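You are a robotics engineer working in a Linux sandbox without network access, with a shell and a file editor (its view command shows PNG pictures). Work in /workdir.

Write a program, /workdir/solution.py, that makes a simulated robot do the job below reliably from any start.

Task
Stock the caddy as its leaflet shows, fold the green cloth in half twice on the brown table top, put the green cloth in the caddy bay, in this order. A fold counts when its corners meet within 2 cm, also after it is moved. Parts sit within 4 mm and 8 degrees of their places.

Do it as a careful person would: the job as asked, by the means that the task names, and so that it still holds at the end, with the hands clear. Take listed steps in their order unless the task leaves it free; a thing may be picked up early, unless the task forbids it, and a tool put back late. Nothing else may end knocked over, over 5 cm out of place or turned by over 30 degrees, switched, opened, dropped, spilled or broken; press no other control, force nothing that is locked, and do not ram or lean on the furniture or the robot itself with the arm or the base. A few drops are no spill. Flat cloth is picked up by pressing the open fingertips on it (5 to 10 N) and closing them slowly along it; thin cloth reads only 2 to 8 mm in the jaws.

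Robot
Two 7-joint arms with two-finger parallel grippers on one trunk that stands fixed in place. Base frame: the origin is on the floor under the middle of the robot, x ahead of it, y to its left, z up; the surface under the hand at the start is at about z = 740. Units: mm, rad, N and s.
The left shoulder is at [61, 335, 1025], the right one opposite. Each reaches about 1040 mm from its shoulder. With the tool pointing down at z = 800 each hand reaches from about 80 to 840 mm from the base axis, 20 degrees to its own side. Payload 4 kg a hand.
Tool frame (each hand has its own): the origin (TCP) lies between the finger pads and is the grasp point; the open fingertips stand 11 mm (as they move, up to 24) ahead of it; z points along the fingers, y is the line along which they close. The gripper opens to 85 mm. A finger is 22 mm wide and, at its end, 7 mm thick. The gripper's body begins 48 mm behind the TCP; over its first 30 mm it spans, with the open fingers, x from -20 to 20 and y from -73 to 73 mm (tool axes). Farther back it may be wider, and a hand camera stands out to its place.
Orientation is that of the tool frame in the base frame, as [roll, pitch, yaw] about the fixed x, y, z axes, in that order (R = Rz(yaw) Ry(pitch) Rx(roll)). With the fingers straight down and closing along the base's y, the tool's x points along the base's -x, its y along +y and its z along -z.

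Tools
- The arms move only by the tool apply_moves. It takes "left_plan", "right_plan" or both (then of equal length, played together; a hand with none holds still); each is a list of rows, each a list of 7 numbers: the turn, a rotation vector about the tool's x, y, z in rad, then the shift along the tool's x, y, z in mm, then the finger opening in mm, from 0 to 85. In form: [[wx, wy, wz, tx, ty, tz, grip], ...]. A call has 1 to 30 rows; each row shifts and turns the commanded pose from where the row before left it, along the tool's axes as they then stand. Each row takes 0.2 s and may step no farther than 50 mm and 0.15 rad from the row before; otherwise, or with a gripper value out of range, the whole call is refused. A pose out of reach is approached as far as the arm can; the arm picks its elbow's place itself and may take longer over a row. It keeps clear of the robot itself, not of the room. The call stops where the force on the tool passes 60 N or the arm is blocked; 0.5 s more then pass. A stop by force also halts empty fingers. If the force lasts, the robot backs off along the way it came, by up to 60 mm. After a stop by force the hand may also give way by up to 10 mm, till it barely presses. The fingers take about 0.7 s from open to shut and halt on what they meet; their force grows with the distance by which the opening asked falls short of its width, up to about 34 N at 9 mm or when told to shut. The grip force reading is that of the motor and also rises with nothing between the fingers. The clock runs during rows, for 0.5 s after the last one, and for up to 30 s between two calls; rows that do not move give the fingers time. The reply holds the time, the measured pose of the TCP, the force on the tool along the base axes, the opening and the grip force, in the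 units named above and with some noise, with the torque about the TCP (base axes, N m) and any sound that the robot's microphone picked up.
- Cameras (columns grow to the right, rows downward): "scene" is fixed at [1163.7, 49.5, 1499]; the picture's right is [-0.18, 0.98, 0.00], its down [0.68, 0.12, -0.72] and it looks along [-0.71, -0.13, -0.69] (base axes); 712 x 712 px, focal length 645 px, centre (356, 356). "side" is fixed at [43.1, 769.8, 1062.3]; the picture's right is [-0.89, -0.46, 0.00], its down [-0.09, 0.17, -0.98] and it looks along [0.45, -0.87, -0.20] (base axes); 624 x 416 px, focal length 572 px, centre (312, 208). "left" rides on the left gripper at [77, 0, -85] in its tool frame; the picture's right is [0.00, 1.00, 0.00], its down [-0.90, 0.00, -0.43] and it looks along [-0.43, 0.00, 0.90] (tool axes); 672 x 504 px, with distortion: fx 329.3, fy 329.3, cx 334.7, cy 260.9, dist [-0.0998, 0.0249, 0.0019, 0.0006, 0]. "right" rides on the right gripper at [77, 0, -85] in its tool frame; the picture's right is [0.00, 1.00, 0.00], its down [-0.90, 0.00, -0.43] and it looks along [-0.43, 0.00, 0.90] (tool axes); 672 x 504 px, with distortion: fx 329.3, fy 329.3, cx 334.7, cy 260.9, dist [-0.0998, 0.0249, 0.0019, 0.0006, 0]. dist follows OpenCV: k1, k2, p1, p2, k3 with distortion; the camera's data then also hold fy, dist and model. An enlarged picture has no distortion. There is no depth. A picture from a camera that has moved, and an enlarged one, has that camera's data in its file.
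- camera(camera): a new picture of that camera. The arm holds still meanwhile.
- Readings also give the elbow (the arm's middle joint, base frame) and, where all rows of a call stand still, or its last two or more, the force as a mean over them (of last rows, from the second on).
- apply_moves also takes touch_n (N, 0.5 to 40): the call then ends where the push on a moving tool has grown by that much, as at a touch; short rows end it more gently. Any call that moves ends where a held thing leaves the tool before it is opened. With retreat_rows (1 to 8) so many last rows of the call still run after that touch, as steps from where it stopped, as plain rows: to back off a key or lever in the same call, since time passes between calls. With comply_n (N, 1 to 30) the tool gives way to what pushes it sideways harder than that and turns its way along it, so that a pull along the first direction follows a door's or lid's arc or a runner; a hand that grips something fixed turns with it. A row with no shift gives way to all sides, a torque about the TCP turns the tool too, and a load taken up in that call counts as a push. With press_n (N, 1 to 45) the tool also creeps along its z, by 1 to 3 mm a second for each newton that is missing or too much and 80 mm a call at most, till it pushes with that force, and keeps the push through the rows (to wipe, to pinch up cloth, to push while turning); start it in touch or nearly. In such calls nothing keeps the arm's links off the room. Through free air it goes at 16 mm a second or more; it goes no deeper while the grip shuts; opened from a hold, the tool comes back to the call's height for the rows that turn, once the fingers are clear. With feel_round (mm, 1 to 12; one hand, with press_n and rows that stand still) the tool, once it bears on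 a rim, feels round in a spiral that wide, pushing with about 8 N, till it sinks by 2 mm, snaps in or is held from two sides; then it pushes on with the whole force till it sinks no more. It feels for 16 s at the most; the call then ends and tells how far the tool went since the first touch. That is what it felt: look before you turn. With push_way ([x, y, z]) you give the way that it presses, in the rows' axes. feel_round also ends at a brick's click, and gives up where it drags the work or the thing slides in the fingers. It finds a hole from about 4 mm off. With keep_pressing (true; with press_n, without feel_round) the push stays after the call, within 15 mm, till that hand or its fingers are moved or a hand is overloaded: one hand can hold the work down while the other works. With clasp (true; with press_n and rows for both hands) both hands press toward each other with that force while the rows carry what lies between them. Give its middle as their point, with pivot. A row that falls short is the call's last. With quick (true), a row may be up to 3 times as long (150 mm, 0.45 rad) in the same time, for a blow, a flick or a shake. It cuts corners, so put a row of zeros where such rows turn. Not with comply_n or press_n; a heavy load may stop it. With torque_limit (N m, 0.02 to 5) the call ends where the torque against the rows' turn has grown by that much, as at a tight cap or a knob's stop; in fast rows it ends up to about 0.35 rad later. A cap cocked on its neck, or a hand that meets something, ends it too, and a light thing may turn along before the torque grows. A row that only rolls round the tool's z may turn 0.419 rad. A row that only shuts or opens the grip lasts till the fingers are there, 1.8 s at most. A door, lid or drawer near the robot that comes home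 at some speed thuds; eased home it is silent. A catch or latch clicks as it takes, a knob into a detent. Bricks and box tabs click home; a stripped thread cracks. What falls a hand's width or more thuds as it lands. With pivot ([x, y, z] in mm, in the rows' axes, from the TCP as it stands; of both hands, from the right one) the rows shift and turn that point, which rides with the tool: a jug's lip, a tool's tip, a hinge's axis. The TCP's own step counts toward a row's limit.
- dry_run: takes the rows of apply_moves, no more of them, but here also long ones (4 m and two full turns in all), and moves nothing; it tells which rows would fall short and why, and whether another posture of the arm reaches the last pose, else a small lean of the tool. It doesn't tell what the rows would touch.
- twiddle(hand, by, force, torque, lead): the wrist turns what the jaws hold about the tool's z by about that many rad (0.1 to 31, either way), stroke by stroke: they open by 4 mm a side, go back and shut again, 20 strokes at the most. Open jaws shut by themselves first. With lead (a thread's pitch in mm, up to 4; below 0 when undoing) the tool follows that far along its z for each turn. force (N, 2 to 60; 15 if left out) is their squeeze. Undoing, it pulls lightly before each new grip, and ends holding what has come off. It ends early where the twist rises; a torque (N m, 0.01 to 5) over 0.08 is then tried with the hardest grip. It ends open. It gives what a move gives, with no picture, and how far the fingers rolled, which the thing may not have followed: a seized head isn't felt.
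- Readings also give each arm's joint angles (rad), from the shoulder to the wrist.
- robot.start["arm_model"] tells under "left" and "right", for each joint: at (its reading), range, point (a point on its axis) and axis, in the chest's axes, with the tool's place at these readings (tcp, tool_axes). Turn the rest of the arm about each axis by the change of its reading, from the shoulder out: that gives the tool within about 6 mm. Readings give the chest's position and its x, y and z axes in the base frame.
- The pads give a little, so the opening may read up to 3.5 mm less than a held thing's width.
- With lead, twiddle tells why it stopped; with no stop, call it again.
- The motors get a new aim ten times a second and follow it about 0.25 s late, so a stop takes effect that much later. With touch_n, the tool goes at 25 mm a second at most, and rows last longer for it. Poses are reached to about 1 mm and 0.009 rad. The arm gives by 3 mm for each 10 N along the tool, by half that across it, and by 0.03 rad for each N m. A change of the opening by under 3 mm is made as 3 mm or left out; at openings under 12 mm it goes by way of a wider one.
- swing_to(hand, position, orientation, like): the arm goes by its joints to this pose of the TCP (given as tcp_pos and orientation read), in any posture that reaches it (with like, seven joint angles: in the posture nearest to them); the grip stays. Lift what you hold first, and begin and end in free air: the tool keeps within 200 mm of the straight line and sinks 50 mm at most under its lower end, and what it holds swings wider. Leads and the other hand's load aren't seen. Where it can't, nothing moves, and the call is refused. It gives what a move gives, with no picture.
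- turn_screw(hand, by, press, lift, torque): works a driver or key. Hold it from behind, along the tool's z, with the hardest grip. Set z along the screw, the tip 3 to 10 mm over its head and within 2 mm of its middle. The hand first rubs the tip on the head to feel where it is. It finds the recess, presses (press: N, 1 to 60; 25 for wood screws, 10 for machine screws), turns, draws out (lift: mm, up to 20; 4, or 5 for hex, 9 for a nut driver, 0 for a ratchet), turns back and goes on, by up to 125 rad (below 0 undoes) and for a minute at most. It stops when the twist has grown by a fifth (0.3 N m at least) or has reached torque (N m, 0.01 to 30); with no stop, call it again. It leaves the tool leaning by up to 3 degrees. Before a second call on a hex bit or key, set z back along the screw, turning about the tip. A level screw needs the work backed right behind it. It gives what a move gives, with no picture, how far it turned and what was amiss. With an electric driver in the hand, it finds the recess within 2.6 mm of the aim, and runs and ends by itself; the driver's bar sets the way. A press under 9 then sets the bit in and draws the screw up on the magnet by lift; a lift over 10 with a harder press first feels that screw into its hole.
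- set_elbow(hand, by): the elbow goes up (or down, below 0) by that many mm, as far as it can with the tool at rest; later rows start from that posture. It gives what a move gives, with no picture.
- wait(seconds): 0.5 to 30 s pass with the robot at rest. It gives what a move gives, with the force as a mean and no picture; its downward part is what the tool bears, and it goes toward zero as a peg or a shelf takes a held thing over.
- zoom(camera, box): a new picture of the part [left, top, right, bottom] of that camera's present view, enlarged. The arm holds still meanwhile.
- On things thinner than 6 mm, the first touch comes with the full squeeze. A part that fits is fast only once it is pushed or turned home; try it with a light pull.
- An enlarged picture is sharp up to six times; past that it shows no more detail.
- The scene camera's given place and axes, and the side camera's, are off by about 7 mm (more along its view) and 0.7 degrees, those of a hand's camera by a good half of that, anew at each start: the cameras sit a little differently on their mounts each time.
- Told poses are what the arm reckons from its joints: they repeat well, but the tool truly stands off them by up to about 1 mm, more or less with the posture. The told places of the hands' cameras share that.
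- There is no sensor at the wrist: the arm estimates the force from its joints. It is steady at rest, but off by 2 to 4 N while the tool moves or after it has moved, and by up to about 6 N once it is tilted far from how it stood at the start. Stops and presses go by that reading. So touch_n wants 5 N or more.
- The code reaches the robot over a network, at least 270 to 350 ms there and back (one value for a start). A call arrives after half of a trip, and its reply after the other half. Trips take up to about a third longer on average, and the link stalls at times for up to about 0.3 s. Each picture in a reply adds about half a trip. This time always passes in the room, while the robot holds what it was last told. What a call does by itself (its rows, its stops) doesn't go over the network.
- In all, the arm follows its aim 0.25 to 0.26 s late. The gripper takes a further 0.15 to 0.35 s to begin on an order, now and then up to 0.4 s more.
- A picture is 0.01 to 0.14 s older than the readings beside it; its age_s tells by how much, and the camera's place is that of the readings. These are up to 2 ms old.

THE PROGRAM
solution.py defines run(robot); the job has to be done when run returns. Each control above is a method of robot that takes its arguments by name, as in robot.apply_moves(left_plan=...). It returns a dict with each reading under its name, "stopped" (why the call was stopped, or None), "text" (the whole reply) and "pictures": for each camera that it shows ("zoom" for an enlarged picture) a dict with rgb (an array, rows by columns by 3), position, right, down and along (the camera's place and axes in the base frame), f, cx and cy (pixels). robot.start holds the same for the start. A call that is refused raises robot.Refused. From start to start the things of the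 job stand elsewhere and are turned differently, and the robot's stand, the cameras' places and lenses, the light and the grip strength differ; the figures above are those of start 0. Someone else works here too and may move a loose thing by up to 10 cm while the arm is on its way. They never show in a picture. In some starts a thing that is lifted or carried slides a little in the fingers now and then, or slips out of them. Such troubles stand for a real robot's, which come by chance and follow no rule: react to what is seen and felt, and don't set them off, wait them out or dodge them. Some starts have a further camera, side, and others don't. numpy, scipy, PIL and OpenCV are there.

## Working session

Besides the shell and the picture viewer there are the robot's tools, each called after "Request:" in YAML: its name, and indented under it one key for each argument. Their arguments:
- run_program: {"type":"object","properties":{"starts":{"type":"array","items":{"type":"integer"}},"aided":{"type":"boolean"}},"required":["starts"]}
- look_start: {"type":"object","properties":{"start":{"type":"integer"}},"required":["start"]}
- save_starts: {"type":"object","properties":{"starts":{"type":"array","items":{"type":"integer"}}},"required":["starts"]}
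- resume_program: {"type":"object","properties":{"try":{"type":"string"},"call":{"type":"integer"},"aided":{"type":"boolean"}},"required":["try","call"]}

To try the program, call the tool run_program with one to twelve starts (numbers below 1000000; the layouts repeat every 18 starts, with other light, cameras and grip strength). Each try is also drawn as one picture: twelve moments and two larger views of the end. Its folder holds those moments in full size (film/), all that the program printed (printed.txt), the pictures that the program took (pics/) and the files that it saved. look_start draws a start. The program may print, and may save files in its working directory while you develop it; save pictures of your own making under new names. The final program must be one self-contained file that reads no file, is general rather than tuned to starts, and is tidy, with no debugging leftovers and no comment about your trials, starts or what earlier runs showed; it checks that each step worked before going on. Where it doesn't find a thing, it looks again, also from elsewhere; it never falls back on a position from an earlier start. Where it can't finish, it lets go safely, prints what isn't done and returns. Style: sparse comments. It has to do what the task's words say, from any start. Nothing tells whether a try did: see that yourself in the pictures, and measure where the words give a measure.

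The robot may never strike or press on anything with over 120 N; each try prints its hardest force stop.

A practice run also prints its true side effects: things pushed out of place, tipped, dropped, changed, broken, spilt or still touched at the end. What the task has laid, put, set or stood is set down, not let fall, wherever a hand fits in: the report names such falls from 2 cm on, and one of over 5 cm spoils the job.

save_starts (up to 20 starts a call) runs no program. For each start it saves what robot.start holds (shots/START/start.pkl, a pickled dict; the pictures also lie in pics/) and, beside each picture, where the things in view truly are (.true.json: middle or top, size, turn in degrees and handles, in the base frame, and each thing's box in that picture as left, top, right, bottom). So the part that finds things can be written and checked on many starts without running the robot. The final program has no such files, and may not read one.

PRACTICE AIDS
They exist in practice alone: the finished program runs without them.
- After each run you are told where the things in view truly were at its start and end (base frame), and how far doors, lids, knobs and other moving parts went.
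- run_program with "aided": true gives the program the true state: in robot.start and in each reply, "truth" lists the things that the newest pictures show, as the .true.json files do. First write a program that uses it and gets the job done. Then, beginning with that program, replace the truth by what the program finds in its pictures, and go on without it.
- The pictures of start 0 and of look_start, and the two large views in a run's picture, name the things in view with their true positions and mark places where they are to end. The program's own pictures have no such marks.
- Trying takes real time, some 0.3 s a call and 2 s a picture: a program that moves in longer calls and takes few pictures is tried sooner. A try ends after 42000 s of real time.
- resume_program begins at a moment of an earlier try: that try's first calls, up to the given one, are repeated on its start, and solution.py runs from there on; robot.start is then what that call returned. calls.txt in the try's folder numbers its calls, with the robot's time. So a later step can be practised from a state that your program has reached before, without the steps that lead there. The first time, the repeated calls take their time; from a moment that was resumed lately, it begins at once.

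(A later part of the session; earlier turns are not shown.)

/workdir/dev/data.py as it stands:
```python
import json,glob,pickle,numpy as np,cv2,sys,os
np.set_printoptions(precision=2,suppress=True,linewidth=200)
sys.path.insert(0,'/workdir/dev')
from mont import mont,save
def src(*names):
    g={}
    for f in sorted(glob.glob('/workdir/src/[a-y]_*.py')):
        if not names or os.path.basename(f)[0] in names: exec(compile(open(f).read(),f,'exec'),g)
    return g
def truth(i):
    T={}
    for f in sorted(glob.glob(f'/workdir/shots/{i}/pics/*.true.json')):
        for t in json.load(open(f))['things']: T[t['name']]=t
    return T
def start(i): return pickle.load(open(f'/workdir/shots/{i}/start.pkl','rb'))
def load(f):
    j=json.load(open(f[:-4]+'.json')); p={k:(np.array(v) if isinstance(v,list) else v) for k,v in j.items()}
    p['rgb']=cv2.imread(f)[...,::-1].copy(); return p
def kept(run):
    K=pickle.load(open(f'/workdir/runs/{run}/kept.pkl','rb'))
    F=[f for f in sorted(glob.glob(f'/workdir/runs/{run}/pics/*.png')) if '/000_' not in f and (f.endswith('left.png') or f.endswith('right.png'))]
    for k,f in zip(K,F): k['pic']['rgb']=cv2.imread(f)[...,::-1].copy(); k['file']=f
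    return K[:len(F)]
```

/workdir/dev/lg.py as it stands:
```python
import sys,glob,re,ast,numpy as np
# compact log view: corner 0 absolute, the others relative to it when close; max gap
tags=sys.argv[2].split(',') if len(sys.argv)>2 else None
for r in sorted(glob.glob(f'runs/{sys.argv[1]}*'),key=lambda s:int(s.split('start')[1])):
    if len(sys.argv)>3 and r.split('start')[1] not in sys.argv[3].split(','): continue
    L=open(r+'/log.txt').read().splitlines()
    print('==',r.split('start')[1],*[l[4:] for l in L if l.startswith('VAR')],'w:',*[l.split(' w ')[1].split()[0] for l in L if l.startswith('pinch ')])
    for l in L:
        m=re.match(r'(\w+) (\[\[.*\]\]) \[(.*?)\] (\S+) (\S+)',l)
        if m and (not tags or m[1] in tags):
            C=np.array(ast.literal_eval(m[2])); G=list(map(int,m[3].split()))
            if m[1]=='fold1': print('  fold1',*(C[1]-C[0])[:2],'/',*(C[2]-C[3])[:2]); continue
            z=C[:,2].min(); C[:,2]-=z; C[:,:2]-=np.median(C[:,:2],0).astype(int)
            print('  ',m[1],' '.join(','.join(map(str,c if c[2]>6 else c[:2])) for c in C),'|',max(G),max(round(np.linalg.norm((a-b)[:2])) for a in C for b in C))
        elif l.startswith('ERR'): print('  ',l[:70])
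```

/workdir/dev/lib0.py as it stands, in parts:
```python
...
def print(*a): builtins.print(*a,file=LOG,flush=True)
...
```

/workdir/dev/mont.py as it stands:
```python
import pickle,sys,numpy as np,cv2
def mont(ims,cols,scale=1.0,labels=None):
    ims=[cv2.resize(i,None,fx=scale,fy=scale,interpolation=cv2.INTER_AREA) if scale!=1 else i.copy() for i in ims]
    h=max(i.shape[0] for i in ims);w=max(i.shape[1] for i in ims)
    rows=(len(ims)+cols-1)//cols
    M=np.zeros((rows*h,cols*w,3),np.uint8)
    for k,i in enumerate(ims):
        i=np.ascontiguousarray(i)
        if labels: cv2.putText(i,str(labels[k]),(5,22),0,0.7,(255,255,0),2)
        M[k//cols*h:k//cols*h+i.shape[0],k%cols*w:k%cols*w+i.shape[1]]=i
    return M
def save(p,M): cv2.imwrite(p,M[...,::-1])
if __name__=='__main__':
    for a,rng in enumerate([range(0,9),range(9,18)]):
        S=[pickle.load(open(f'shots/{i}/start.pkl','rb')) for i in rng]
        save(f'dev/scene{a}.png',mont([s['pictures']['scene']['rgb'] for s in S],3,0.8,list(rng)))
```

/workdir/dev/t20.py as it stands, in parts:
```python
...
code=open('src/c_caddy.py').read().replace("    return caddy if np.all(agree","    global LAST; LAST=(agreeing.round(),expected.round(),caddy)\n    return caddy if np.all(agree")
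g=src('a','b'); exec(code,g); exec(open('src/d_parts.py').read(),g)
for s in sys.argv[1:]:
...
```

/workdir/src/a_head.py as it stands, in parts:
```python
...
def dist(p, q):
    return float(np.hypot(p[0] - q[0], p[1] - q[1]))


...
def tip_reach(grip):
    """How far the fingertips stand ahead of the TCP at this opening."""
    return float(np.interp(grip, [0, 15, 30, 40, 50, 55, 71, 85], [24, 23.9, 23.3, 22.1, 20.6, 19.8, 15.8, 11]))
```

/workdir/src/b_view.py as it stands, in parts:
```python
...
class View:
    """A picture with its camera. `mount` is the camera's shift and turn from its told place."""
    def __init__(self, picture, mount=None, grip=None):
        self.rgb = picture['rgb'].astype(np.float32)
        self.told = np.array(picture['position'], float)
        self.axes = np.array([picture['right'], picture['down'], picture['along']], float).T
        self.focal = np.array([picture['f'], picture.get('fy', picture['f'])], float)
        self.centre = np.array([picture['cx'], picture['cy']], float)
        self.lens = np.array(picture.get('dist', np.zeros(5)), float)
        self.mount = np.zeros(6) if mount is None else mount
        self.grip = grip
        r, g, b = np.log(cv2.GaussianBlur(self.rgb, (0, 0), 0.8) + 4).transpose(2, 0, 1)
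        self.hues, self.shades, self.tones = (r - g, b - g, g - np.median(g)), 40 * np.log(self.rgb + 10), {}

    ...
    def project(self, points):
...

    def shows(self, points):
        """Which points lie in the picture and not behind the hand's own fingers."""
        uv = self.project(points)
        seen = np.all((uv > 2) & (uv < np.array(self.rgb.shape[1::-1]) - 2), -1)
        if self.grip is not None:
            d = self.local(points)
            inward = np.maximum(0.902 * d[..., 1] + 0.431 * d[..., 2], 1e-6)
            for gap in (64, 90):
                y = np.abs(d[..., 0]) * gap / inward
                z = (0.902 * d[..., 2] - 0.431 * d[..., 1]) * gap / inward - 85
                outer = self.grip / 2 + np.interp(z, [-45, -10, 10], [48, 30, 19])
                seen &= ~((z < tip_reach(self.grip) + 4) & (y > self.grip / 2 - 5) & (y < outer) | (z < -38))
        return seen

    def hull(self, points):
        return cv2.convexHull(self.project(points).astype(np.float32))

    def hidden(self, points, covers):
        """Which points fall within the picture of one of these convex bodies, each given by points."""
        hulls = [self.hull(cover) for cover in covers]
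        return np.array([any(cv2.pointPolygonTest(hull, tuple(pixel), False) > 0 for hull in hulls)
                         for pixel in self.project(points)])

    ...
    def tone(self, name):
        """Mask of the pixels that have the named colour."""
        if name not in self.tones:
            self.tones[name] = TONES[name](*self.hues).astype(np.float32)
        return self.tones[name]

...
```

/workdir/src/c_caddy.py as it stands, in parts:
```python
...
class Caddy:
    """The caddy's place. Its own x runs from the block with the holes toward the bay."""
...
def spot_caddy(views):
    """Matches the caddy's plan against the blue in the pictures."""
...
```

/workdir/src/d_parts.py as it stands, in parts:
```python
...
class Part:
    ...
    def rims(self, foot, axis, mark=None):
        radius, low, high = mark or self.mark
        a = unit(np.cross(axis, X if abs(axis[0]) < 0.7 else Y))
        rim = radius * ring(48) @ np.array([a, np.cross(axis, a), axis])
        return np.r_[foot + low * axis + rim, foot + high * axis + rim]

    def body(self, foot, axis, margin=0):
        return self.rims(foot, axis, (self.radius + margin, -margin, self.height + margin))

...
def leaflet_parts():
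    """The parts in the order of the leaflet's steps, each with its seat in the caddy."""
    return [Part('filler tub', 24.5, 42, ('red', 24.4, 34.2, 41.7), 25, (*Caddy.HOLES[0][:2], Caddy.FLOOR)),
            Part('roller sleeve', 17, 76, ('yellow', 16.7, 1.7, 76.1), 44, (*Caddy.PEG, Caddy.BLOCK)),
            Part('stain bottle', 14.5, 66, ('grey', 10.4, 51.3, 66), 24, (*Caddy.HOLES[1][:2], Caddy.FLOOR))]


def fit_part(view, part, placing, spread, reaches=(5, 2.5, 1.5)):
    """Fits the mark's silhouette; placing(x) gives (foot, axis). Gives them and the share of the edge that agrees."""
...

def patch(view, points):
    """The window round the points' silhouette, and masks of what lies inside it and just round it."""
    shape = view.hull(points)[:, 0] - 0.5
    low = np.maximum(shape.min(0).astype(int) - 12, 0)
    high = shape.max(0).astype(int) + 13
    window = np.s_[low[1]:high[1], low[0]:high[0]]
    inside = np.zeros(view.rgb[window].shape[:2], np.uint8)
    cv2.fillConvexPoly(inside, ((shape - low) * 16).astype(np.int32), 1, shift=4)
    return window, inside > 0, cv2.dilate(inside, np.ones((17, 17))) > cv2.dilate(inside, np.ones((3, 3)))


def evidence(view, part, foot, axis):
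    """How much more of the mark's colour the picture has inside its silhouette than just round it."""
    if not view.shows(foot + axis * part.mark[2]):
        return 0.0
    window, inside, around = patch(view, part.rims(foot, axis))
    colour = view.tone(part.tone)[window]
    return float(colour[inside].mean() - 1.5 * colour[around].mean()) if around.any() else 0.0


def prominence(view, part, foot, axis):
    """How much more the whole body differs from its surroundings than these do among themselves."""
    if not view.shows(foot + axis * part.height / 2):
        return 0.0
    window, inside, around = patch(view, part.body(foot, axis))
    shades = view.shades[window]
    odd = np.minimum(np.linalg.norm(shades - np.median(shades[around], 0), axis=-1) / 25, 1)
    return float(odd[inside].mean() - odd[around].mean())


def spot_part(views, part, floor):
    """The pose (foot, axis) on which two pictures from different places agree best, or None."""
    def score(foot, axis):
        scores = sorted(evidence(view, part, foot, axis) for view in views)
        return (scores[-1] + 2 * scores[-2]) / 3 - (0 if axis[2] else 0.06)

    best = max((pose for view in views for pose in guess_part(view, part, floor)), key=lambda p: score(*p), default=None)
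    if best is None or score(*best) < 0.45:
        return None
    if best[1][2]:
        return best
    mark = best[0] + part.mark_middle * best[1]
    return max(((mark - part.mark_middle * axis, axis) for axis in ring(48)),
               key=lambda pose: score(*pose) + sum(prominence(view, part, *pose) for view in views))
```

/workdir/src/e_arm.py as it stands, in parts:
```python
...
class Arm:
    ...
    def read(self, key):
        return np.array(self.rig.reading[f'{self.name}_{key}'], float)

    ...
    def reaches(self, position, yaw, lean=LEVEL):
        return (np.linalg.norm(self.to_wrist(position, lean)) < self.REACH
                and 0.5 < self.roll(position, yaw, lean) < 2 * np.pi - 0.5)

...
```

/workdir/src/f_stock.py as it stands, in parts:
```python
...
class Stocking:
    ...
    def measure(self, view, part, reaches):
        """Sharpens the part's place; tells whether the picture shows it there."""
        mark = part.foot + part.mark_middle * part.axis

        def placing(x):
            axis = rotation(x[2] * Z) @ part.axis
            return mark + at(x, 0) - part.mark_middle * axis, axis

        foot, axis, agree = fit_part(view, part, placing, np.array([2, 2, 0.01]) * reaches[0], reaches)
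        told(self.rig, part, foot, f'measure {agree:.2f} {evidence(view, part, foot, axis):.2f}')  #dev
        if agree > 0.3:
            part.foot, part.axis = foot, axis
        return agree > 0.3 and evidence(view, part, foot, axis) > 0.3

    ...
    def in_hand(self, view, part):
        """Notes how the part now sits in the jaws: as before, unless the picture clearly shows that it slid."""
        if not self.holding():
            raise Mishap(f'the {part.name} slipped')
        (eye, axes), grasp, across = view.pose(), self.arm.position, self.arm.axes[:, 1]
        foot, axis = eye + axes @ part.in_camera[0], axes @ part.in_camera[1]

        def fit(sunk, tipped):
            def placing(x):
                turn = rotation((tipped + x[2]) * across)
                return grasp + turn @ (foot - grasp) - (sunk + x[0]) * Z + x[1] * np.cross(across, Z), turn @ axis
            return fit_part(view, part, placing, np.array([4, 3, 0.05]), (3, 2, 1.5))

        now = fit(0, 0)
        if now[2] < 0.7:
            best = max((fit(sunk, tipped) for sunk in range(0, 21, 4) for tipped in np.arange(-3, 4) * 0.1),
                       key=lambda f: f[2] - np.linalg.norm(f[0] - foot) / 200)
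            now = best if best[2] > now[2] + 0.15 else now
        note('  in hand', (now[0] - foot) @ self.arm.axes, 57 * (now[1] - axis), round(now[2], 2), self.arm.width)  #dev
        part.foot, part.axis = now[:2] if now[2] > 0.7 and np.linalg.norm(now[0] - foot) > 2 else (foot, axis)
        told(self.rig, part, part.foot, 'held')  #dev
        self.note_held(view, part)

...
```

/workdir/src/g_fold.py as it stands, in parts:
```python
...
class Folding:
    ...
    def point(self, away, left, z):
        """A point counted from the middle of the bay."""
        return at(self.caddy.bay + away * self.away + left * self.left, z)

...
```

```bash
cd /workdir; ls runs/013_start50 runs/013_start50/film; grep -n "VARIANT" -B6 -A6 runs/013_start50/*.py | head -80; python3 dev/lg.py 013 pinched,fold2
```

```text
runs/013_start50:
calls.txt
film
film.png
kept.pkl
log.txt
pics
printed.txt
solution.py

runs/013_start50/film:
00_0s.png
01_26s.png
02_44s.png
03_60s.png
04_78s.png
05_97s.png
06_111s.png
07_133s.png
08_164s.png
09_199s.png
10_234s.png
11_267s.png
987-    def first_fold(self, sheet, corners):
988-        """Both hands pinch the middle line, lift it till the halves hang together and lay them down toward the robot."""
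989-        rig, left, right = self.rig, self.rig.left, self.rig.right
990-        ends = {left: corners[2:].mean(0), right: corners[:2].mean(0)}
991-        across, sides = unit(ends[left] - ends[right]), {left: 1, right: -1}
992-        grips = {arm: sheet.edge(corners.mean(0), s * across) - 32 * s * across for arm, s in sides.items()}
993:        if VARIANT['old']: grips = {arm: ends[arm] - 35 * s * across for arm, s in sides.items()}  #dev
994-        front = min(corners[:, 0].min(), self.caddy.centre[0] - Caddy.HALF[0]) + 15
995-        out, crease = self.plan_first_fold(grips, front)
996-        outs, half = {left: 0, right: -out}, dist(*grips.values()) / 2
997-        note('plan', out, (crease - self.caddy.bay) @ rotation(self.turn * Z), crease, front)  #dev
998-        for arm in sides:
999-            lean = outs[arm] * across
--
1075-def peek(rig, P, half=170, cam='scene'):
1076-    pic = rig.robot.start['pictures'].get(cam)
1077-    if pic is None: return
1078-    v = View(pic); u = v.project(P); k = half * v.focal[0] / v.local(P)[2]; H, W = pic['rgb'].shape[:2]
1079-    box = [int(max(0, u[0]-k)), int(max(0, u[1]-k)), int(min(W, u[0]+k)), int(min(H, u[1]+k))]
1080-    if box[2] - box[0] > 20 and box[3] - box[1] > 20: rig.robot.zoom(camera=cam, box=box)
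1081:VARIANT = {}
1082-CAD = {0:(570,-308),1:(617,-214),2:(559,-338),3:(586,-272),4:(513,-364),5:(610,-221),6:(521,-358),7:(538,-224),8:(556,-333),9:(604,-321),10:(553,-318),11:(550,-361),12:(587,-319),13:(600,-366),14:(668,-265),15:(571,-253),16:(568,-298),17:(545,-367)}
1083-# A side: (inner finger's inset, opening, still finger?, force, distance from C); open side: (side, inset, opening, still?, force, from corner)
1084-A = dict(a1=(80,70,0,8,76), a2=(80,70,0,8,45), a3=(38,55,1,7,40), a4=(55,72,1,10,76), a5=(25,42,1,10,76), a6=(95,85,0,14,76))
1085-O = dict(o1=('D',82,70,0,10,62), o2=('C',82,70,0,10,70), o3=('C',55,72,1,10,70), o4=('D',55,72,1,10,62))
1086-VAR = {1:('a1','o2'),14:('a2','o3'),13:('a3','o1'),5:('a4','o2'),7:('a5','o3'),2:('a6','o4'),3:('a1','o1'),9:('a2','o4'),12:('a3','o2'),4:('a4','o1'),15:('a5','o4'),17:('a6','o3')}
1087-
--
1093-    R.go(dict(tip=at(c, 756 + 11 * out), lean=lean - (0.08 * inward if still else 0)))
1094-    job.pinch([R], opening, force, inward if still else None)
1095-    return R.position + R.axes[:, 2] * 24
1096-
1097-def run(robot):
1098-    rig = Rig(robot); L, R = rig.left, rig.right; T = TRUTH(rig)
1099:    k = min(CAD, key=lambda k: dist(CAD[k], T['blue caddy']['centre'])); va, vo = VAR[k]; VARIANT['old'] = k % 2; note('VAR', k, va, vo)
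1100-    try:
1101-        place = spot_cloth([View(p, None, 85 if n in HANDS else None) for n, p in robot.start['pictures'].items()])
1102-        L.swing(L.home)
1103-        job = Stocking(rig); job.survey()
1104-        t = TRUTH(rig)['blue caddy']; note('caddy', job.caddy.pose[:2] - t['centre'][:2], np.degrees(wrap(job.caddy.pose[2])) - t['yaw'] - 90, R.mount * [1, 1, 1, 57, 57, 57])
1105-        for p in job.parts: job.stock(p)
== 37 1 a1 o2 w: 2.4 2.8 4.4
   fold2 -27,-27,11 4,9,12 10,10 -4,-9 | 53 52
   ERR Mishap('the cloth is partly hidden') Traceback (most recent call l
== 38 2 a6 o4 w: 2.5 2.0 5.3 9.2 6.4
   fold2 -1,-2,17 -2,4,9 2,2 1,-7 | 18 11
== 39 3 a1 o1 w:
   ERR Failed('the roller sleeve could not be seated') Traceback (most re
== 40 4 a4 o1 w:
   ERR Failed('the roller sleeve could not be seated') Traceback (most re
== 41 5 a4 o2 w: 3.2 2.8 7.1
   fold2 -3,-3,17 -7,7 4,3 4,-5 | 18 16
   ERR Mishap('the cloth is partly hidden') Traceback (most recent call l
== 43 7 a5 o3 w: 2.2 2.2 6.1 5.8 7.2
   fold2 -2,-3,15 -4,3,7 3,4 4,-5 | 16 11
== 45 9 a2 o4 w: 2.9 3.2 7.2 7.2 8.3
   fold2 -1,-2,15 -2,2,8 2,6 3,-2 | 16 9
== 48 12 a3 o2 w: 2.3 2.3 5.9 4.0 11.2
   fold2 -1,-6,19 -2,3,8 3,6 2,-2 | 22 13
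== 49 13 a3 o1 w: 2.4 2.8 6.8 3.6 6.8
   fold2 -1,-9,16 -4,4,8 1,5 2,-4 | 21 14
== 50 14 a2 o3 w: 2.4 2.0 9.2 4.4 4.0
   fold2 60,-151 -5,2,9 0,9 0,-2 | 171 171
== 51 15 a5 o4 w: 2.8 2.8 6.8 4.0 6.8
   fold2 1,-12,24 -2,4,8 0,5 1,-3 | 29 17
== 53 17 a6 o3 w: 2.4 2.0 4.8 7.2 3.6
   fold2 -1,-9,16 -5,5,9 2,5 3,-4 | 21 15
```

```bash
cd /workdir; python3 - <<'E'
import re
p='src/b_view.py'; s=open(p).read()
s=s.replace("""        self.grip = grip
        r, g, b""","""        self.clear = np.pad(np.ones(np.subtract(self.rgb.shape[:2], 4), bool), 2)
        if grip is not None:
            self.clear &= ~self.fingers(grip)
        r, g, b""")
a=s.index("    def shows(self, points):"); b=s.index("    def hull(self")
s=s[:a]+'''    def fingers(self, grip):
        """Mask of the pixels in which a hand camera sees the fingers, with some margin."""
        v, u = np.indices(self.rgb.shape[:2])
        right, down = (u - self.centre[0]) / self.focal[0], (v - self.centre[1]) / self.focal[1]
        right, down = (1 - self.lens[0] * (right ** 2 + down ** 2)) * np.array([right, down])
        inward, mask = np.maximum(0.902 * down + 0.431, 1e-6), False
        for gap in (64, 77, 90):
            y, z = abs(right) * gap / inward, (0.902 - 0.431 * down) * gap / inward - 85
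            outer = grip / 2 + np.interp(z, [-45, -38, -10, 10], [70, 44, 30, 19])
            mask = mask | (z < tip_reach(grip) + 3) & (y > grip / 2 - 4) & (y < outer)
        return mask

    def shows(self, points):
        """Which points lie in the picture and not behind the hand's own fingers."""
        uv = np.clip(np.nan_to_num(self.project(points)), 0, np.subtract(self.clear.shape[::-1], 1)).astype(int)
        return self.clear[uv[..., 1], uv[..., 0]]

'''+s[b:]
open(p,'w').write(s)
p='src/d_parts.py'; s=open(p).read()
a=s.index("def patch(view, points):"); b=s.index("def spot_part(")
s=s[:a]+'''def patch(view, points):
    """The window round the points' silhouette, with masks of what lies inside and just round it. None if hidden."""
    shape = view.hull(points)[:, 0] - 0.5
    low = np.maximum(shape.min(0).astype(int) - 12, 0)
    high = np.maximum(shape.max(0).astype(int) + 13, 0)
    window = np.s_[low[1]:high[1], low[0]:high[0]]
    clear = view.clear[window]
    if not clear.any():
        return None
    inside = cv2.fillConvexPoly(np.zeros(clear.shape, np.uint8), ((shape - low) * 16).astype(np.int32), 1, shift=4)
    around = clear & (cv2.dilate(inside, np.ones((17, 17))) > cv2.dilate(inside, np.ones((3, 3))))
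    inside = clear & (inside > 0)
    return (window, inside, around) if around.any() and inside.sum() > 0.4 * cv2.contourArea(shape) else None


def evidence(view, part, foot, axis):
    """How much more of the mark's colour the picture has inside its silhouette than just round it."""
    seen = patch(view, part.rims(foot, axis))
    if not seen:
        return 0.0
    colour = view.tone(part.tone)[seen[0]]
    return float(colour[seen[1]].mean() - 1.5 * colour[seen[2]].mean())


def prominence(view, part, foot, axis):
    """How much more the whole body differs from its surroundings than these do among themselves."""
    seen = patch(view, part.body(foot, axis))
    if not seen:
        return 0.0
    shades = view.shades[seen[0]]
    odd = np.minimum(np.linalg.norm(shades - np.median(shades[seen[2]], 0), axis=-1) / 25, 1)
    return float(odd[seen[1]].mean() - odd[seen[2]].mean())


'''+s[b:]
open(p,'w').write(s)
E
cat dev/t19.py | head -40; for s in 54 56 62 65 70; do echo == $s; grep -vE "caddy|^pinch|\[\[" runs/014_start$s/log.txt | cut -c1-150 | head -16; done
```

```text
from data import *
I=[];L=[]
for st,idx in ((39,(10,11,14,15,17)),(40,(12,13,14,15,16)),(45,(15,16,17,18,22))):
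    K=kept(f'013_start{st}')
    for j in idx:
        I.append(K[j]['pic']['rgb'][30:430,110:560].copy()); L.append(f'{st}:{j}')
save('a.png',mont(I,5,0.8,L))
== 54
VAR 0 0 ts (22, 40, 0.5, 0, 0)
   spot [0.3 1.  0. ] filler pic 2 err [ -7.9 -28.2  24.5] tilt 0 t 25.5
   spot [0. 0. 1.] roller pic 2 err [1.6 5.4 0. ] tilt 0 t 25.5
   spot [0. 0. 1.] stain  pic 2 err [-2.2  1.2  0. ] tilt 0 t 25.5
   measure 0.57 -0.00 filler pic 3 err [ -7.7 -33.9  24.5] tilt 0 t 32.0
ERR Mishap('the filler tub is not where it was') Traceback (most recent call last):
  File "solution.py", line 1259, in run
    if top and top[0] == i: topple(job, p, np.array(top[1], float), top[2])
                            ~~~~~~^^^^^^^^^^^^^^^^^^^^^^^^^^^^^^^^^^^^^^^^^
  File "solution.py", line 1222, in topple
    arm = job.arm; t0 = job.pick(part); tilt = t0 + (1.05 if part.height < 50 else .7)
                        ~~~~~~~~^^^^^^
  File "solution.py", line 887, in pick
    raise Mishap(f'the {part.name} is not where it was')
<run_path>.Mishap: the filler tub is not where it was

== 56
VAR 2 1 ss (25, 42, 0.08, 25, 0)
   spot [0. 0. 1.] filler pic 2 err [0.3 0.5 0. ] tilt 0 t 26.6
   spot [0. 0. 1.] roller pic 2 err [4.7 2.1 0. ] tilt 0 t 26.6
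   spot [0. 0. 1.] stain  pic 2 err [0.8 0.4 0. ] tilt 0 t 26.6
   measure 1.00 0.99 filler pic 3 err [ 1. -0.  0.] tilt 0 t 32.0
   measure 1.00 0.99 filler pic 4 err [1.4 0.  0. ] tilt 0 t 33.9
grip filler tub 48.8 35.1 tilt 0.0 yaw 3.4
   measure 0.97 0.82 filler pic 5 err [0.2 0.1 0. ] tilt 0 t 39.8
  in hand [ 0.1  0.  -0.2] [-0.1  0.1 -0. ] 1.03 48.8
   held filler pic 6 err [-0.9  0.2 -0.7] tilt 0 t 45.3
  down False [-0.8  0.3 -0.1] [-0.5  0.  -0.9]
   sits 0.98 [-0.5  0.2  0.2] filler pic 7 err [-0.2 -0.1  0.2] tilt 0 t 52.5
   measure 0.82 0.87 roller pic 8 err [-0.8 -0.7  0. ] tilt 0 t 56.0
   measure 0.58 0.89 roller pic 9 err [-0.9 -0.6  0. ] tilt 0 t 57.6
grip roller sleeve 34.8 35.6 tilt -0.15 yaw 6.02
   measure 0.57 0.70 roller pic 10 err [-0.4 -0.6  0. ] tilt 0 t 64.9
== 62
VAR 8 1 ts (18, 36, 0.08, 0, 0)
   spot [0. 0. 1.] filler pic 2 err [-1.6  0.5  0. ] tilt 0 t 25.9
   spot [0. 0. 1.] roller pic 2 err [-0.8  4.6  0. ] tilt 0 t 25.9
   spot [0. 0. 1.] stain  pic 2 err [-0.6  0.4  0. ] tilt 0 t 25.9
   measure 1.00 0.99 filler pic 3 err [-0.7  0.   0. ] tilt 0 t 29.6
   measure 1.00 0.99 filler pic 4 err [-0.2  0.1  0. ] tilt 0 t 31.3
grip filler tub 48.4 25.4 tilt 0.0 yaw 3.93
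   measure 0.97 0.87 filler pic 5 err [-0.4  1.1  0. ] tilt 0 t 37.0
  in hand [-0.4 -0.   0.2] [ 0.2 -0.2 -0. ] 1.06 48.4
   held filler pic 6 err [-0.8  0.3 -0. ] tilt 0 t 41.3
  down False [ 0.8  0.2 -0.1] [1.9 2.5 0.3]
   sits 1.00 [ 0.8  0.1 -0.1] filler pic 7 err [-0.9  0.4 -0.1] tilt 0 t 47.3
   measure 0.63 0.89 roller pic 8 err [0.5 1.  0. ] tilt 0 t 50.9
   measure 0.58 0.90 roller pic 9 err [0.4 0.7 0. ] tilt 0 t 52.4
grip roller sleeve 33.5 26.1 tilt 0.0 yaw 3.4
   measure 0.64 0.77 roller pic 10 err [-0.   1.2  0. ] tilt 0 t 58.5
== 65
VAR 11 2 ww (25, 42, 0.08, 25, 0)
   spot [0. 0. 1.] filler pic 2 err [-1.5 -0.   0. ] tilt 0 t 26.7
   spot [0. 0. 1.] roller pic 2 err [-2.   3.4  0. ] tilt 0 t 26.7
   spot [0. 0. 1.] stain  pic 2 err [-1.5  0.3  0. ] tilt 0 t 26.7
   measure 1.00 0.99 filler pic 3 err [-0.2 -0.4  0. ] tilt 0 t 32.5
   measure 1.00 0.99 filler pic 4 err [-0.3 -0.3  0. ] tilt 0 t 34.3
grip filler tub 48.3 38.3 tilt 0.0 yaw 3.93
   measure 1.00 0.80 filler pic 5 err [ 0.5 -0.1  0. ] tilt 0 t 40.0
  in hand [-0.5 -0.   0. ] [ 0.5 -0.5 -0. ] 1.0 48.3
   held filler pic 6 err [-1.2  0.2 -0.1] tilt 0 t 44.4
  down False [0.2 0.1 0. ] [0.6 0.3 0.3]
   sits 1.00 [ 0.2 -0.1  0.2] filler pic 7 err [-0.3  0.3  0.2] tilt 0 t 50.5
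   measure 0.68 0.91 roller pic 8 err [0.3 0.3 0. ] tilt 0 t 54.2
   measure 0.60 0.92 roller pic 9 err [0.4 0.3 0. ] tilt 0 t 55.8
grip roller sleeve 34.5 38.7 tilt 0.0 yaw 3.4
   measure 0.62 0.75 roller pic 10 err [ 0.1 -0.1  0. ] tilt 0 t 62.2
== 70
VAR 16 1 ts (25, 42, 0.08, 0, 1)
   spot [0. 0. 1.] filler pic 2 err [-2.4  0.7  0. ] tilt 0 t 26.0
   spot [0. 0. 1.] roller pic 2 err [ 1.3 -1.6 -0. ] tilt 0 t 26.0
   spot [0. 0. 1.] stain  pic 2 err [-0.8  1.   0. ] tilt 0 t 26.0
   measure 1.00 0.98 filler pic 3 err [-1.7  0.1  0. ] tilt 0 t 30.0
   measure 1.00 0.99 filler pic 4 err [-1.8 -0.1  0. ] tilt 0 t 31.8
grip filler tub 48.3 20.6 tilt 0.0 yaw 3.67
   measure 1.00 0.89 filler pic 5 err [-1.8  0.3  0. ] tilt 0 t 37.4
  in hand [-0.7 -0.   1.8] [-0.1  0.1  0. ] 1.06 48.3
   held filler pic 6 err [-1.1 -0.6  3. ] tilt 4 t 41.5
STOP stopped in row 6 (right hand): the force on the tool changed by as much as was asked; the commanded pose now lies on the row's line, as far along
  down True [ 0.3 -0.1  4.2] [ 0.1 -1.5  1.3]
   sits 1.00 [ 1.  -0.   0.5] filler pic 7 err [-1.4  0.7  0.5] tilt 0 t 48.0
   measure 0.87 0.92 roller pic 8 err [-0.2  0.3 -0. ] tilt 0 t 51.5
   measure 0.80 0.94 roller pic 9 err [-0.1  0.3 -0. ] tilt 0 t 53.3
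grip roller sleeve 34.8 21.0 tilt 0.3 yaw 3.14
```

```bash
cd /workdir; cat > dev/t22.py <<'E'
from data import *
from multiprocessing import Pool
g=src('a','b','c','d'); globals().update(g)
def job(run):
    K=kept(run); out=[]; i=0
    while i<len(K)-2:
        T=K[i:i+3]
        if all(k['hand']=='right' and abs(k['pos'][2]-1055)<5 for k in T):
            mount=K[min(i+3,len(K)-1)]['mount']
            V=[View(k['pic'],mount,k['width']) for k in T]; tr=T[-1]['truth']
            c=tr['blue caddy']; cad=spot_caddy(V) or Caddy(*c['centre'][:2],np.radians(c['yaw']+90))
            for p in leaflet_parts():
                t=tr[p.name]
                if dist(t['centre'],cad.point(*p.seat))<10: continue
                r=spot_part(V,p,cad.floor)
                if r is None: out.append(f"{run} {i} {p.name} NONE tilt {t['tilt']} at {t['centre']}"); continue
                e=r[0]+r[1]*p.height/2-t['centre']
                if t['tilt']>30 or np.linalg.norm(e)>7 or r[1][2]<.5: out.append(f"{run} {i} {p.name} e {e} axis {r[1]} tilt {t['tilt']} {t.get('up') or t.get('axis') or t['yaw']} {[round(evidence(v,p,*r),2) for v in V]}")
            i+=3
        else: i+=1
    return out
if __name__=='__main__':
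    R=[os.path.basename(r) for r in sorted(glob.glob('/workdir/runs/01[3-9]_*'))] if len(sys.argv)<2 else sys.argv[1:]
    for o in Pool(os.cpu_count()).map(job,R):
        for l in o[:5]: print(l)
E
cd dev; nproc; time python3 t22.py; python3 - <<'E'
from data import *
K=kept('014_start65'); print(K[-12]['truth']['stain bottle'])
E
```

```text
2
013_start39 12 roller sleeve NONE tilt 17 at [585.0, -311.0, 1027.0]
013_start39 12 stain bottle NONE tilt 0 at [580.0, -102.0, 773.0]
013_start39 16 roller sleeve NONE tilt 17 at [585.0, -311.0, 1027.0]
013_start39 16 stain bottle NONE tilt 0 at [580.0, -102.0, 773.0]
013_start39 20 roller sleeve NONE tilt 17 at [586.0, -311.0, 1026.0]
013_start40 15 roller sleeve e [ 0.18 -0.47  0.  ] axis [0. 1. 0.] tilt 90 178.0 [0.89, 0.91, 0.91]
013_start40 20 roller sleeve e [-0.32 -0.31  0.  ] axis [0. 1. 0.] tilt 90 178.0 [0.84, 0.91, 0.92]
013_start40 25 roller sleeve e [-0.25  0.06  0.  ] axis [0. 1. 0.] tilt 90 178.0 [0.86, 0.92, 0.91]
013_start40 30 roller sleeve e [0.06 0.11 0.  ] axis [0. 1. 0.] tilt 90 178.0 [0.87, 0.89, 0.9]
013_start45 19 stain bottle NONE tilt 35 at [473.0, -365.0, 785.0]
013_start45 22 stain bottle NONE tilt 35 at [473.0, -365.0, 785.0]
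013_start45 25 stain bottle e [ 2.23 10.59 10.  ] axis [0. 0. 1.] tilt 35 -160.0 [0.55, 0.42, 0.57]
014_start54 13 filler tub NONE tilt 0 at [717.0, -26.0, 761.0]
014_start56 11 roller sleeve e [-0.09  0.76  0.  ] axis [ 0.5  -0.87  0.  ] tilt 90 -152.0 [0.97, 0.98, 0.98]
014_start56 16 roller sleeve e [0.14 0.15 0.  ] axis [ 0.5  -0.87  0.  ] tilt 90 -152.0 [0.98, 0.98, 0.98]
014_start56 21 roller sleeve e [0.11 0.38 0.  ] axis [ 0.5  -0.87  0.  ] tilt 90 -152.0 [0.98, 0.98, 0.98]
014_start56 26 roller sleeve e [0.29 0.16 0.  ] axis [ 0.5  -0.87  0.  ] tilt 90 -152.0 [0.98, 0.98, 0.98]
014_start56 31 roller sleeve e [-0.1   0.24  0.  ] axis [ 0.5  -0.87  0.  ] tilt 90 -152.0 [0.97, 0.98, 0.98]
014_start58 19 stain bottle e [ 1.72 -0.69 -0.5 ] axis [-1.  0.  0.] tilt 90 89.0 [0.59, 0.47, 0.64]
014_start58 25 stain bottle e [ 1.81 -0.45 -0.5 ] axis [-0. -1.  0.] tilt 90 180.0 [0.51, 0.59, 0.69]
014_start60 18 roller sleeve e [ 0.38 -2.28  0.  ] axis [-0. -1.  0.] tilt 90 -173.0 [0.84, 0.85, 0.71]
014_start60 24 roller sleeve e [ 0.46 -1.63  0.  ] axis [ 0.13 -0.99  0.  ] tilt 90 -173.0 [0.92, 0.9, 0.89]
014_start62 11 roller sleeve e [-2.37 -0.17  0.  ] axis [0.87 0.5  0.  ] tilt 90 -63.0 [0.98, 0.96, 0.95]
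014_start62 17 roller sleeve e [-0.59  0.14  0.  ] axis [-0. -1.  0.] tilt 90 -179.0 [0.92, 0.97, 0.99]
014_start62 17 stain bottle NONE tilt 0 at [690.0, -115.0, 773.0]
014_start62 22 roller sleeve e [-0.63  1.4   0.  ] axis [-0. -1.  0.] tilt 90 -179.0 [0.99, 0.97, 0.97]
014_start62 22 stain bottle NONE tilt 0 at [690.0, -115.0, 773.0]
014_start64 16 stain bottle e [ 9.79  4.1  -0.5 ] axis [-0.38  0.92  0.  ] tilt 90 -178.0 [0.53, 0.6, 0.7]
014_start64 22 stain bottle e [0.62 1.36 0.5 ] axis [-0. -1.  0.] tilt 90 0.0 [0.61, 0.68, 0.82]
014_start65 16 stain bottle e [-1.65  2.21 -0.5 ] axis [-0. -1.  0.] tilt 90 178.0 [0.72, 0.74, 0.83]
014_start65 21 stain bottle e [-1.73  2.43 -0.5 ] axis [-0. -1.  0.] tilt 90 178.0 [0.74, 0.7, 0.86]
014_start65 26 stain bottle e [-1.5   2.14 -0.5 ] axis [-0. -1.  0.] tilt 90 178.0 [0.74, 0.78, 0.83]
014_start65 31 stain bottle e [-1.08  2.41 -0.5 ] axis [-0. -1.  0.] tilt 90 178.0 [0.73, 0.73, 0.83]
014_start65 36 stain bottle e [-1.47  1.02 -0.5 ] axis [-0. -1.  0.] tilt 90 178.0 [0.74, 0.75, 0.85]
014_start70 11 roller sleeve e [-2.44 -0.32  0.  ] axis [1. 0. 0.] tilt 90 87.0 [0.93, 0.96, 0.94]
014_start70 11 stain bottle NONE tilt 0 at [730.0, -134.0, 773.0]
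014_start70 17 roller sleeve e [-1.96 -0.15  0.  ] axis [0. 1. 0.] tilt 90 1.0 [0.97, 0.98, 0.99]
014_start70 23 roller sleeve e [-0.96 -0.73  0.  ] axis [0. 1. 0.] tilt 90 -180.0 [0.98, 0.99, 0.99]
014_start70 29 roller sleeve e [-1.31  1.64  0.  ] axis [-0. -1.  0.] tilt 90 0.0 [0.98, 0.97, 0.99]
{'name': 'stain bottle', 'centre': [604.0, -384.0, 761.0], 'size': [29.0, 29.0, 66.0], 'yaw': 178.0, 'tilt': 90, 'foot_top_z': [746.0, 775.0]}
real	0m38.182s
user	1m7.806s
sys	0m1.402s
```

```bash
cd /workdir; python3 - <<'E'
p='src/f_stock.py'; s=open(p).read()
s=s.replace("""        foot, axis, agree = fit_part(view, part, placing, np.array([2, 2, 0.01]) * reaches[0], reaches)
""","""        swing = 0.01 if part.mark[2] - part.mark[1] > 40 else 1e-4
        foot, axis, agree = fit_part(view, part, placing, np.array([2, 2, swing]) * reaches[0], reaches)
""")
s=s.replace("""        now = fit(0, 0)
        if now[2] < 0.7:
            best = max((fit(sunk, tipped) for sunk in range(0, 21, 4) for tipped in np.arange(-3, 4) * 0.1),
                       key=lambda f: f[2] - np.linalg.norm(f[0] - foot) / 200)
            now = best if best[2] > now[2] + 0.15 else now
""","""        now = fit(0, 0)
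        for tips in ([0], np.arange(-3, 4) * 0.1):
            if now[2] < 0.7:
                best = max((fit(sunk, tipped) for sunk in range(0, 21, 3) for tipped in tips),
                           key=lambda f: f[2] - np.linalg.norm(f[0] - foot) / 200)
                now = best if best[2] > now[2] + 0.15 else now
""")
open(p,'w').write(s)
E
grep -hE "in hand|held" runs/014*/log.txt | paste - - | awk '{print}' | sed -E 's/ +/ /g' | grep -v filler | cut -c1-140 | head -70
```

```text
 in hand [ 0.4 -0. -0.3] [-0.2 -0. -0. ] 1.0 34.3	 held roller pic 7 err [-0.6 1.4 -0.3] tilt 0 t 48.0
 in hand [-0.7 -0. 4.3] [-0.1 -0.2 0. ] 0.94 28.9	 held stain pic 12 err [-0.7 0.7 -0.8] tilt 1 t 71.2
STOP stopped in row 8 (right hand): the held thing left the tool; the commanded pose is now the measured one	MISHAP a move was stopped: stop
 in hand [0.1 0. 1.1] [-0. 0.2 -0. ] 1.06 28.9	 held stain pic 21 err [-1.3 0. 1.2] tilt 0 t 107.4
 in hand [ 0.7 0. -0.1] [-0.6 -0. -0. ] 0.87 34.5	 held roller pic 11 err [ 0.4 -0.7 -0.8] tilt 0 t 65.1
 in hand [ 0.4 -0. -1.1] [-0. 0.3 -0. ] 0.89 28.8	 held stain pic 16 err [ 0.6 -1.5 -0.3] tilt 0 t 89.1
 in hand [-0.3 -0. 0.5] [0.1 0.1 0. ] 0.85 28.9	 held stain pic 59 err [-0.3 -1. 0.5] tilt 0 t 301.1
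 in hand [1.5 0. 0.1] [-0.2 1.1 -0. ] 0.74 34.5	 held roller pic 11 err [-0.8 -0.5 0.5] tilt 0 t 69.3
 in hand [-0.2 -0. 0.4] [ 0. 0.2 -0. ] 0.83 28.8	 held stain pic 16 err [-1.4 0.3 0.5] tilt 0 t 95.8
 in hand [ 1.3 0. -0.4] [-0.9 0. -0. ] 0.92 33.5	 held roller pic 14 err [ 0.2 -1.2 0.1] tilt 1 t 94.8
 in hand [ 1.2 0. -1.1] [-0. -0.1 0. ] 1.0 28.9	 held stain pic 37 err [ 1.7 -1.5 0.5] tilt 0 t 231.9
 in hand [ 0.5 -0. -0.3] [-0.2 -0.1 -0. ] 0.97 34.8	 held roller pic 11 err [-1. 0.9 0.1] tilt 0 t 63.6
 in hand [-0.7 0. 0.8] [-0. -0.1 -0. ] 0.93 28.8	 held stain pic 16 err [-0.8 -0.3 0. ] tilt 0 t 87.6
STOP stopped in row 14 (right hand): the held thing left the tool; the commanded pose is now the measured one	MISHAP a move was stopped: sto
 in hand [-0.4 -0. -0.6] [0.1 0. 0. ] 0.82 33.2	 held roller pic 36 err [0.8 1.4 0.1] tilt 1 t 199.3
 in hand [-0.5 0. 0.8] [-0.1 -0.3 -0. ] 0.94 28.8	 held stain pic 41 err [-0.9 -0.1 -0.6] tilt 0 t 225.1
 in hand [-0.9 0. 0.9] [-0.1 -0.1 -0. ] 0.85 28.9	 held stain pic 60 err [0.1 1.4 0.6] tilt 0 t 283.6
 in hand [ 0.4 0. -0.2] [-0.2 -0. -0. ] 0.89 33.6	 held roller pic 11 err [ 0.4 -0.5 0.4] tilt 1 t 65.2
 in hand [ 7.1 0. 12.2] [-2. -5.2 -0.3] 1.0 28.5	 held stain pic 34 err [ 2.3 5.4 -0.8] tilt 1 t 197.2
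 in hand [-2.5 0. -1. ] [-0.1 3.1 -0.1] 0.95 28.5	 held stain pic 35 err [ 1.1 -0.4 0.4] tilt 6 t 200.1
 in hand [ 0.5 0. -0.3] [-0.3 -0. 0. ] 0.92 34.5	 held roller pic 11 err [-0.5 0.1 -0.6] tilt 0 t 66.0
 in hand [ 0.4 0. -0. ] [-0.3 0. 0. ] 1.0 34.0	 held roller pic 11 err [ 0.5 1. -0.6] tilt 1 t 66.8
 in hand [ 0.6 0. -0.6] [-0. -0.1 0. ] 0.94 28.3	 held stain pic 16 err [-0.8 -0.9 0.2] tilt 0 t 91.0
 in hand [-0. -0. 0.4] [-0.2 -0.2 0. ] 1.04 28.9	 held stain pic 63 err [-0.4 -0.3 0.4] tilt 0 t 343.2
```

```bash
cd /workdir; python3 dev/lg.py 014 fold1 | grep -v ERR | paste - - | cut -c1-120; grep -h "^strip" runs/014*/log.txt; cat > dev/t23.py <<'E'
from data import *
I=[];L=[]
for st in (58,59,68,60,57,64):
    K=kept(f'014_start{st}')
    j=[i for i,k in enumerate(K) if k['hand']=='left']
    k=K[j[-2]] if len(j) else None
    I.append(k['pic']['rgb'][0:330,60:620].copy()); L.append(st)
save('a.png',mont(I,2,1.2,L))
E
cd dev; python3 t23.py
```

```text
== 54 0 0 ts (22, 40, 0.5, 0, 0) w: 2.9 2.9 6.8 3.9	  fold1 0 10 / 1 8
== 55 1 None ts (25, 42, 0.08, 0, 0) w: 2.8 7.2 3.5 4.8	  fold1 -7 6 / 0 2
== 56 2 1 ss (25, 42, 0.08, 25, 0) w: 2.9 2.9 6.1 6.8	  fold1 0 10 / 1 8
== 57 3 None ss (25, 42, 0.08, 0, 0) w: 3.2 2.3 7.1 4.8	  fold1 0 9 / 0 9
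== 58 4 2 ww (25, 42, 0.08, 0, 1) w: 2.3 2.9 8.8 6.8	  fold1 1 13 / 0 8
== 59 5 None ww (25, 42, 0.08, 0, 0) w: 2.4 2.4 8.0 4.4	  fold1 3 11 / 1 9
== 60 6 0 ww (18, 36, 0.08, 0, 1) w: 2.4 2.4 5.6 8.4	  fold1 -1 10 / -1 8
== 62 8 1 ts (18, 36, 0.08, 0, 0) w: 2.7 2.7 6.6 6.6	  fold1 1 11 / 0 9
== 64 10 2 ss (22, 40, 0.5, 0, 0) w: 2.1 2.4 5.7 3.9	  fold1 2 10 / 0 9
== 65 11 2 ww (25, 42, 0.08, 25, 0) w: 2.3 2.3 7.6 8.7	  fold1 1 10 / 0 9
== 68 14 None ss (18, 36, 0.08, 0, 0) w: 2.1 2.8 3.9 6.4	  fold1 6 11 / 0 10
== 70 16 1 ts (25, 42, 0.08, 0, 1) w: 3.2 2.7 8.4 11.1	  fold1 1 10 / 2 9
strip 55716 [-151.6   15.     0.6    3.     0.5    0.6 -153.6    7.8]
strip 54972 [-150.2   10.5    1.3    2.    -1.2    0.5 -156.3   -0.9]
strip 56089 [-149.6   26.2    1.6    3.2    0.9    0.3 -152.3   19. ]
strip 55940 [-154.2   -2.3   -1.8    4.1   -0.     0.5 -153.9   -9.6]
strip 55839 [-150.6   18.1    1.5    1.2    1.7   -2.3 -151.5    8.6]
strip 56262 [-151.3   24.9    0.     2.9   -0.2   -0.3 -153.5   16.8]
strip 56162 [-154.8   -0.9   -1.6    1.2    2.    -1.1 -152.3   -9.9]
strip 56088 [-152.4   19.     0.     4.5    1.     0.6 -152.6    9.9]
strip 56134 [-150.4   13.3    2.1    2.7    2.9   -0.3 -151.1    5.6]
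strip 56056 [-152.4   13.8   -0.6    2.6    2.9   -0.6 -151.     6.3]
strip 56399 [-149.1   15.3    4.1    4.2    1.9   -0.1 -151.7   11. ]
strip 56241 [-152.    26.5   -0.6    4.6   -1.     2.5 -154.6   19.3]
```

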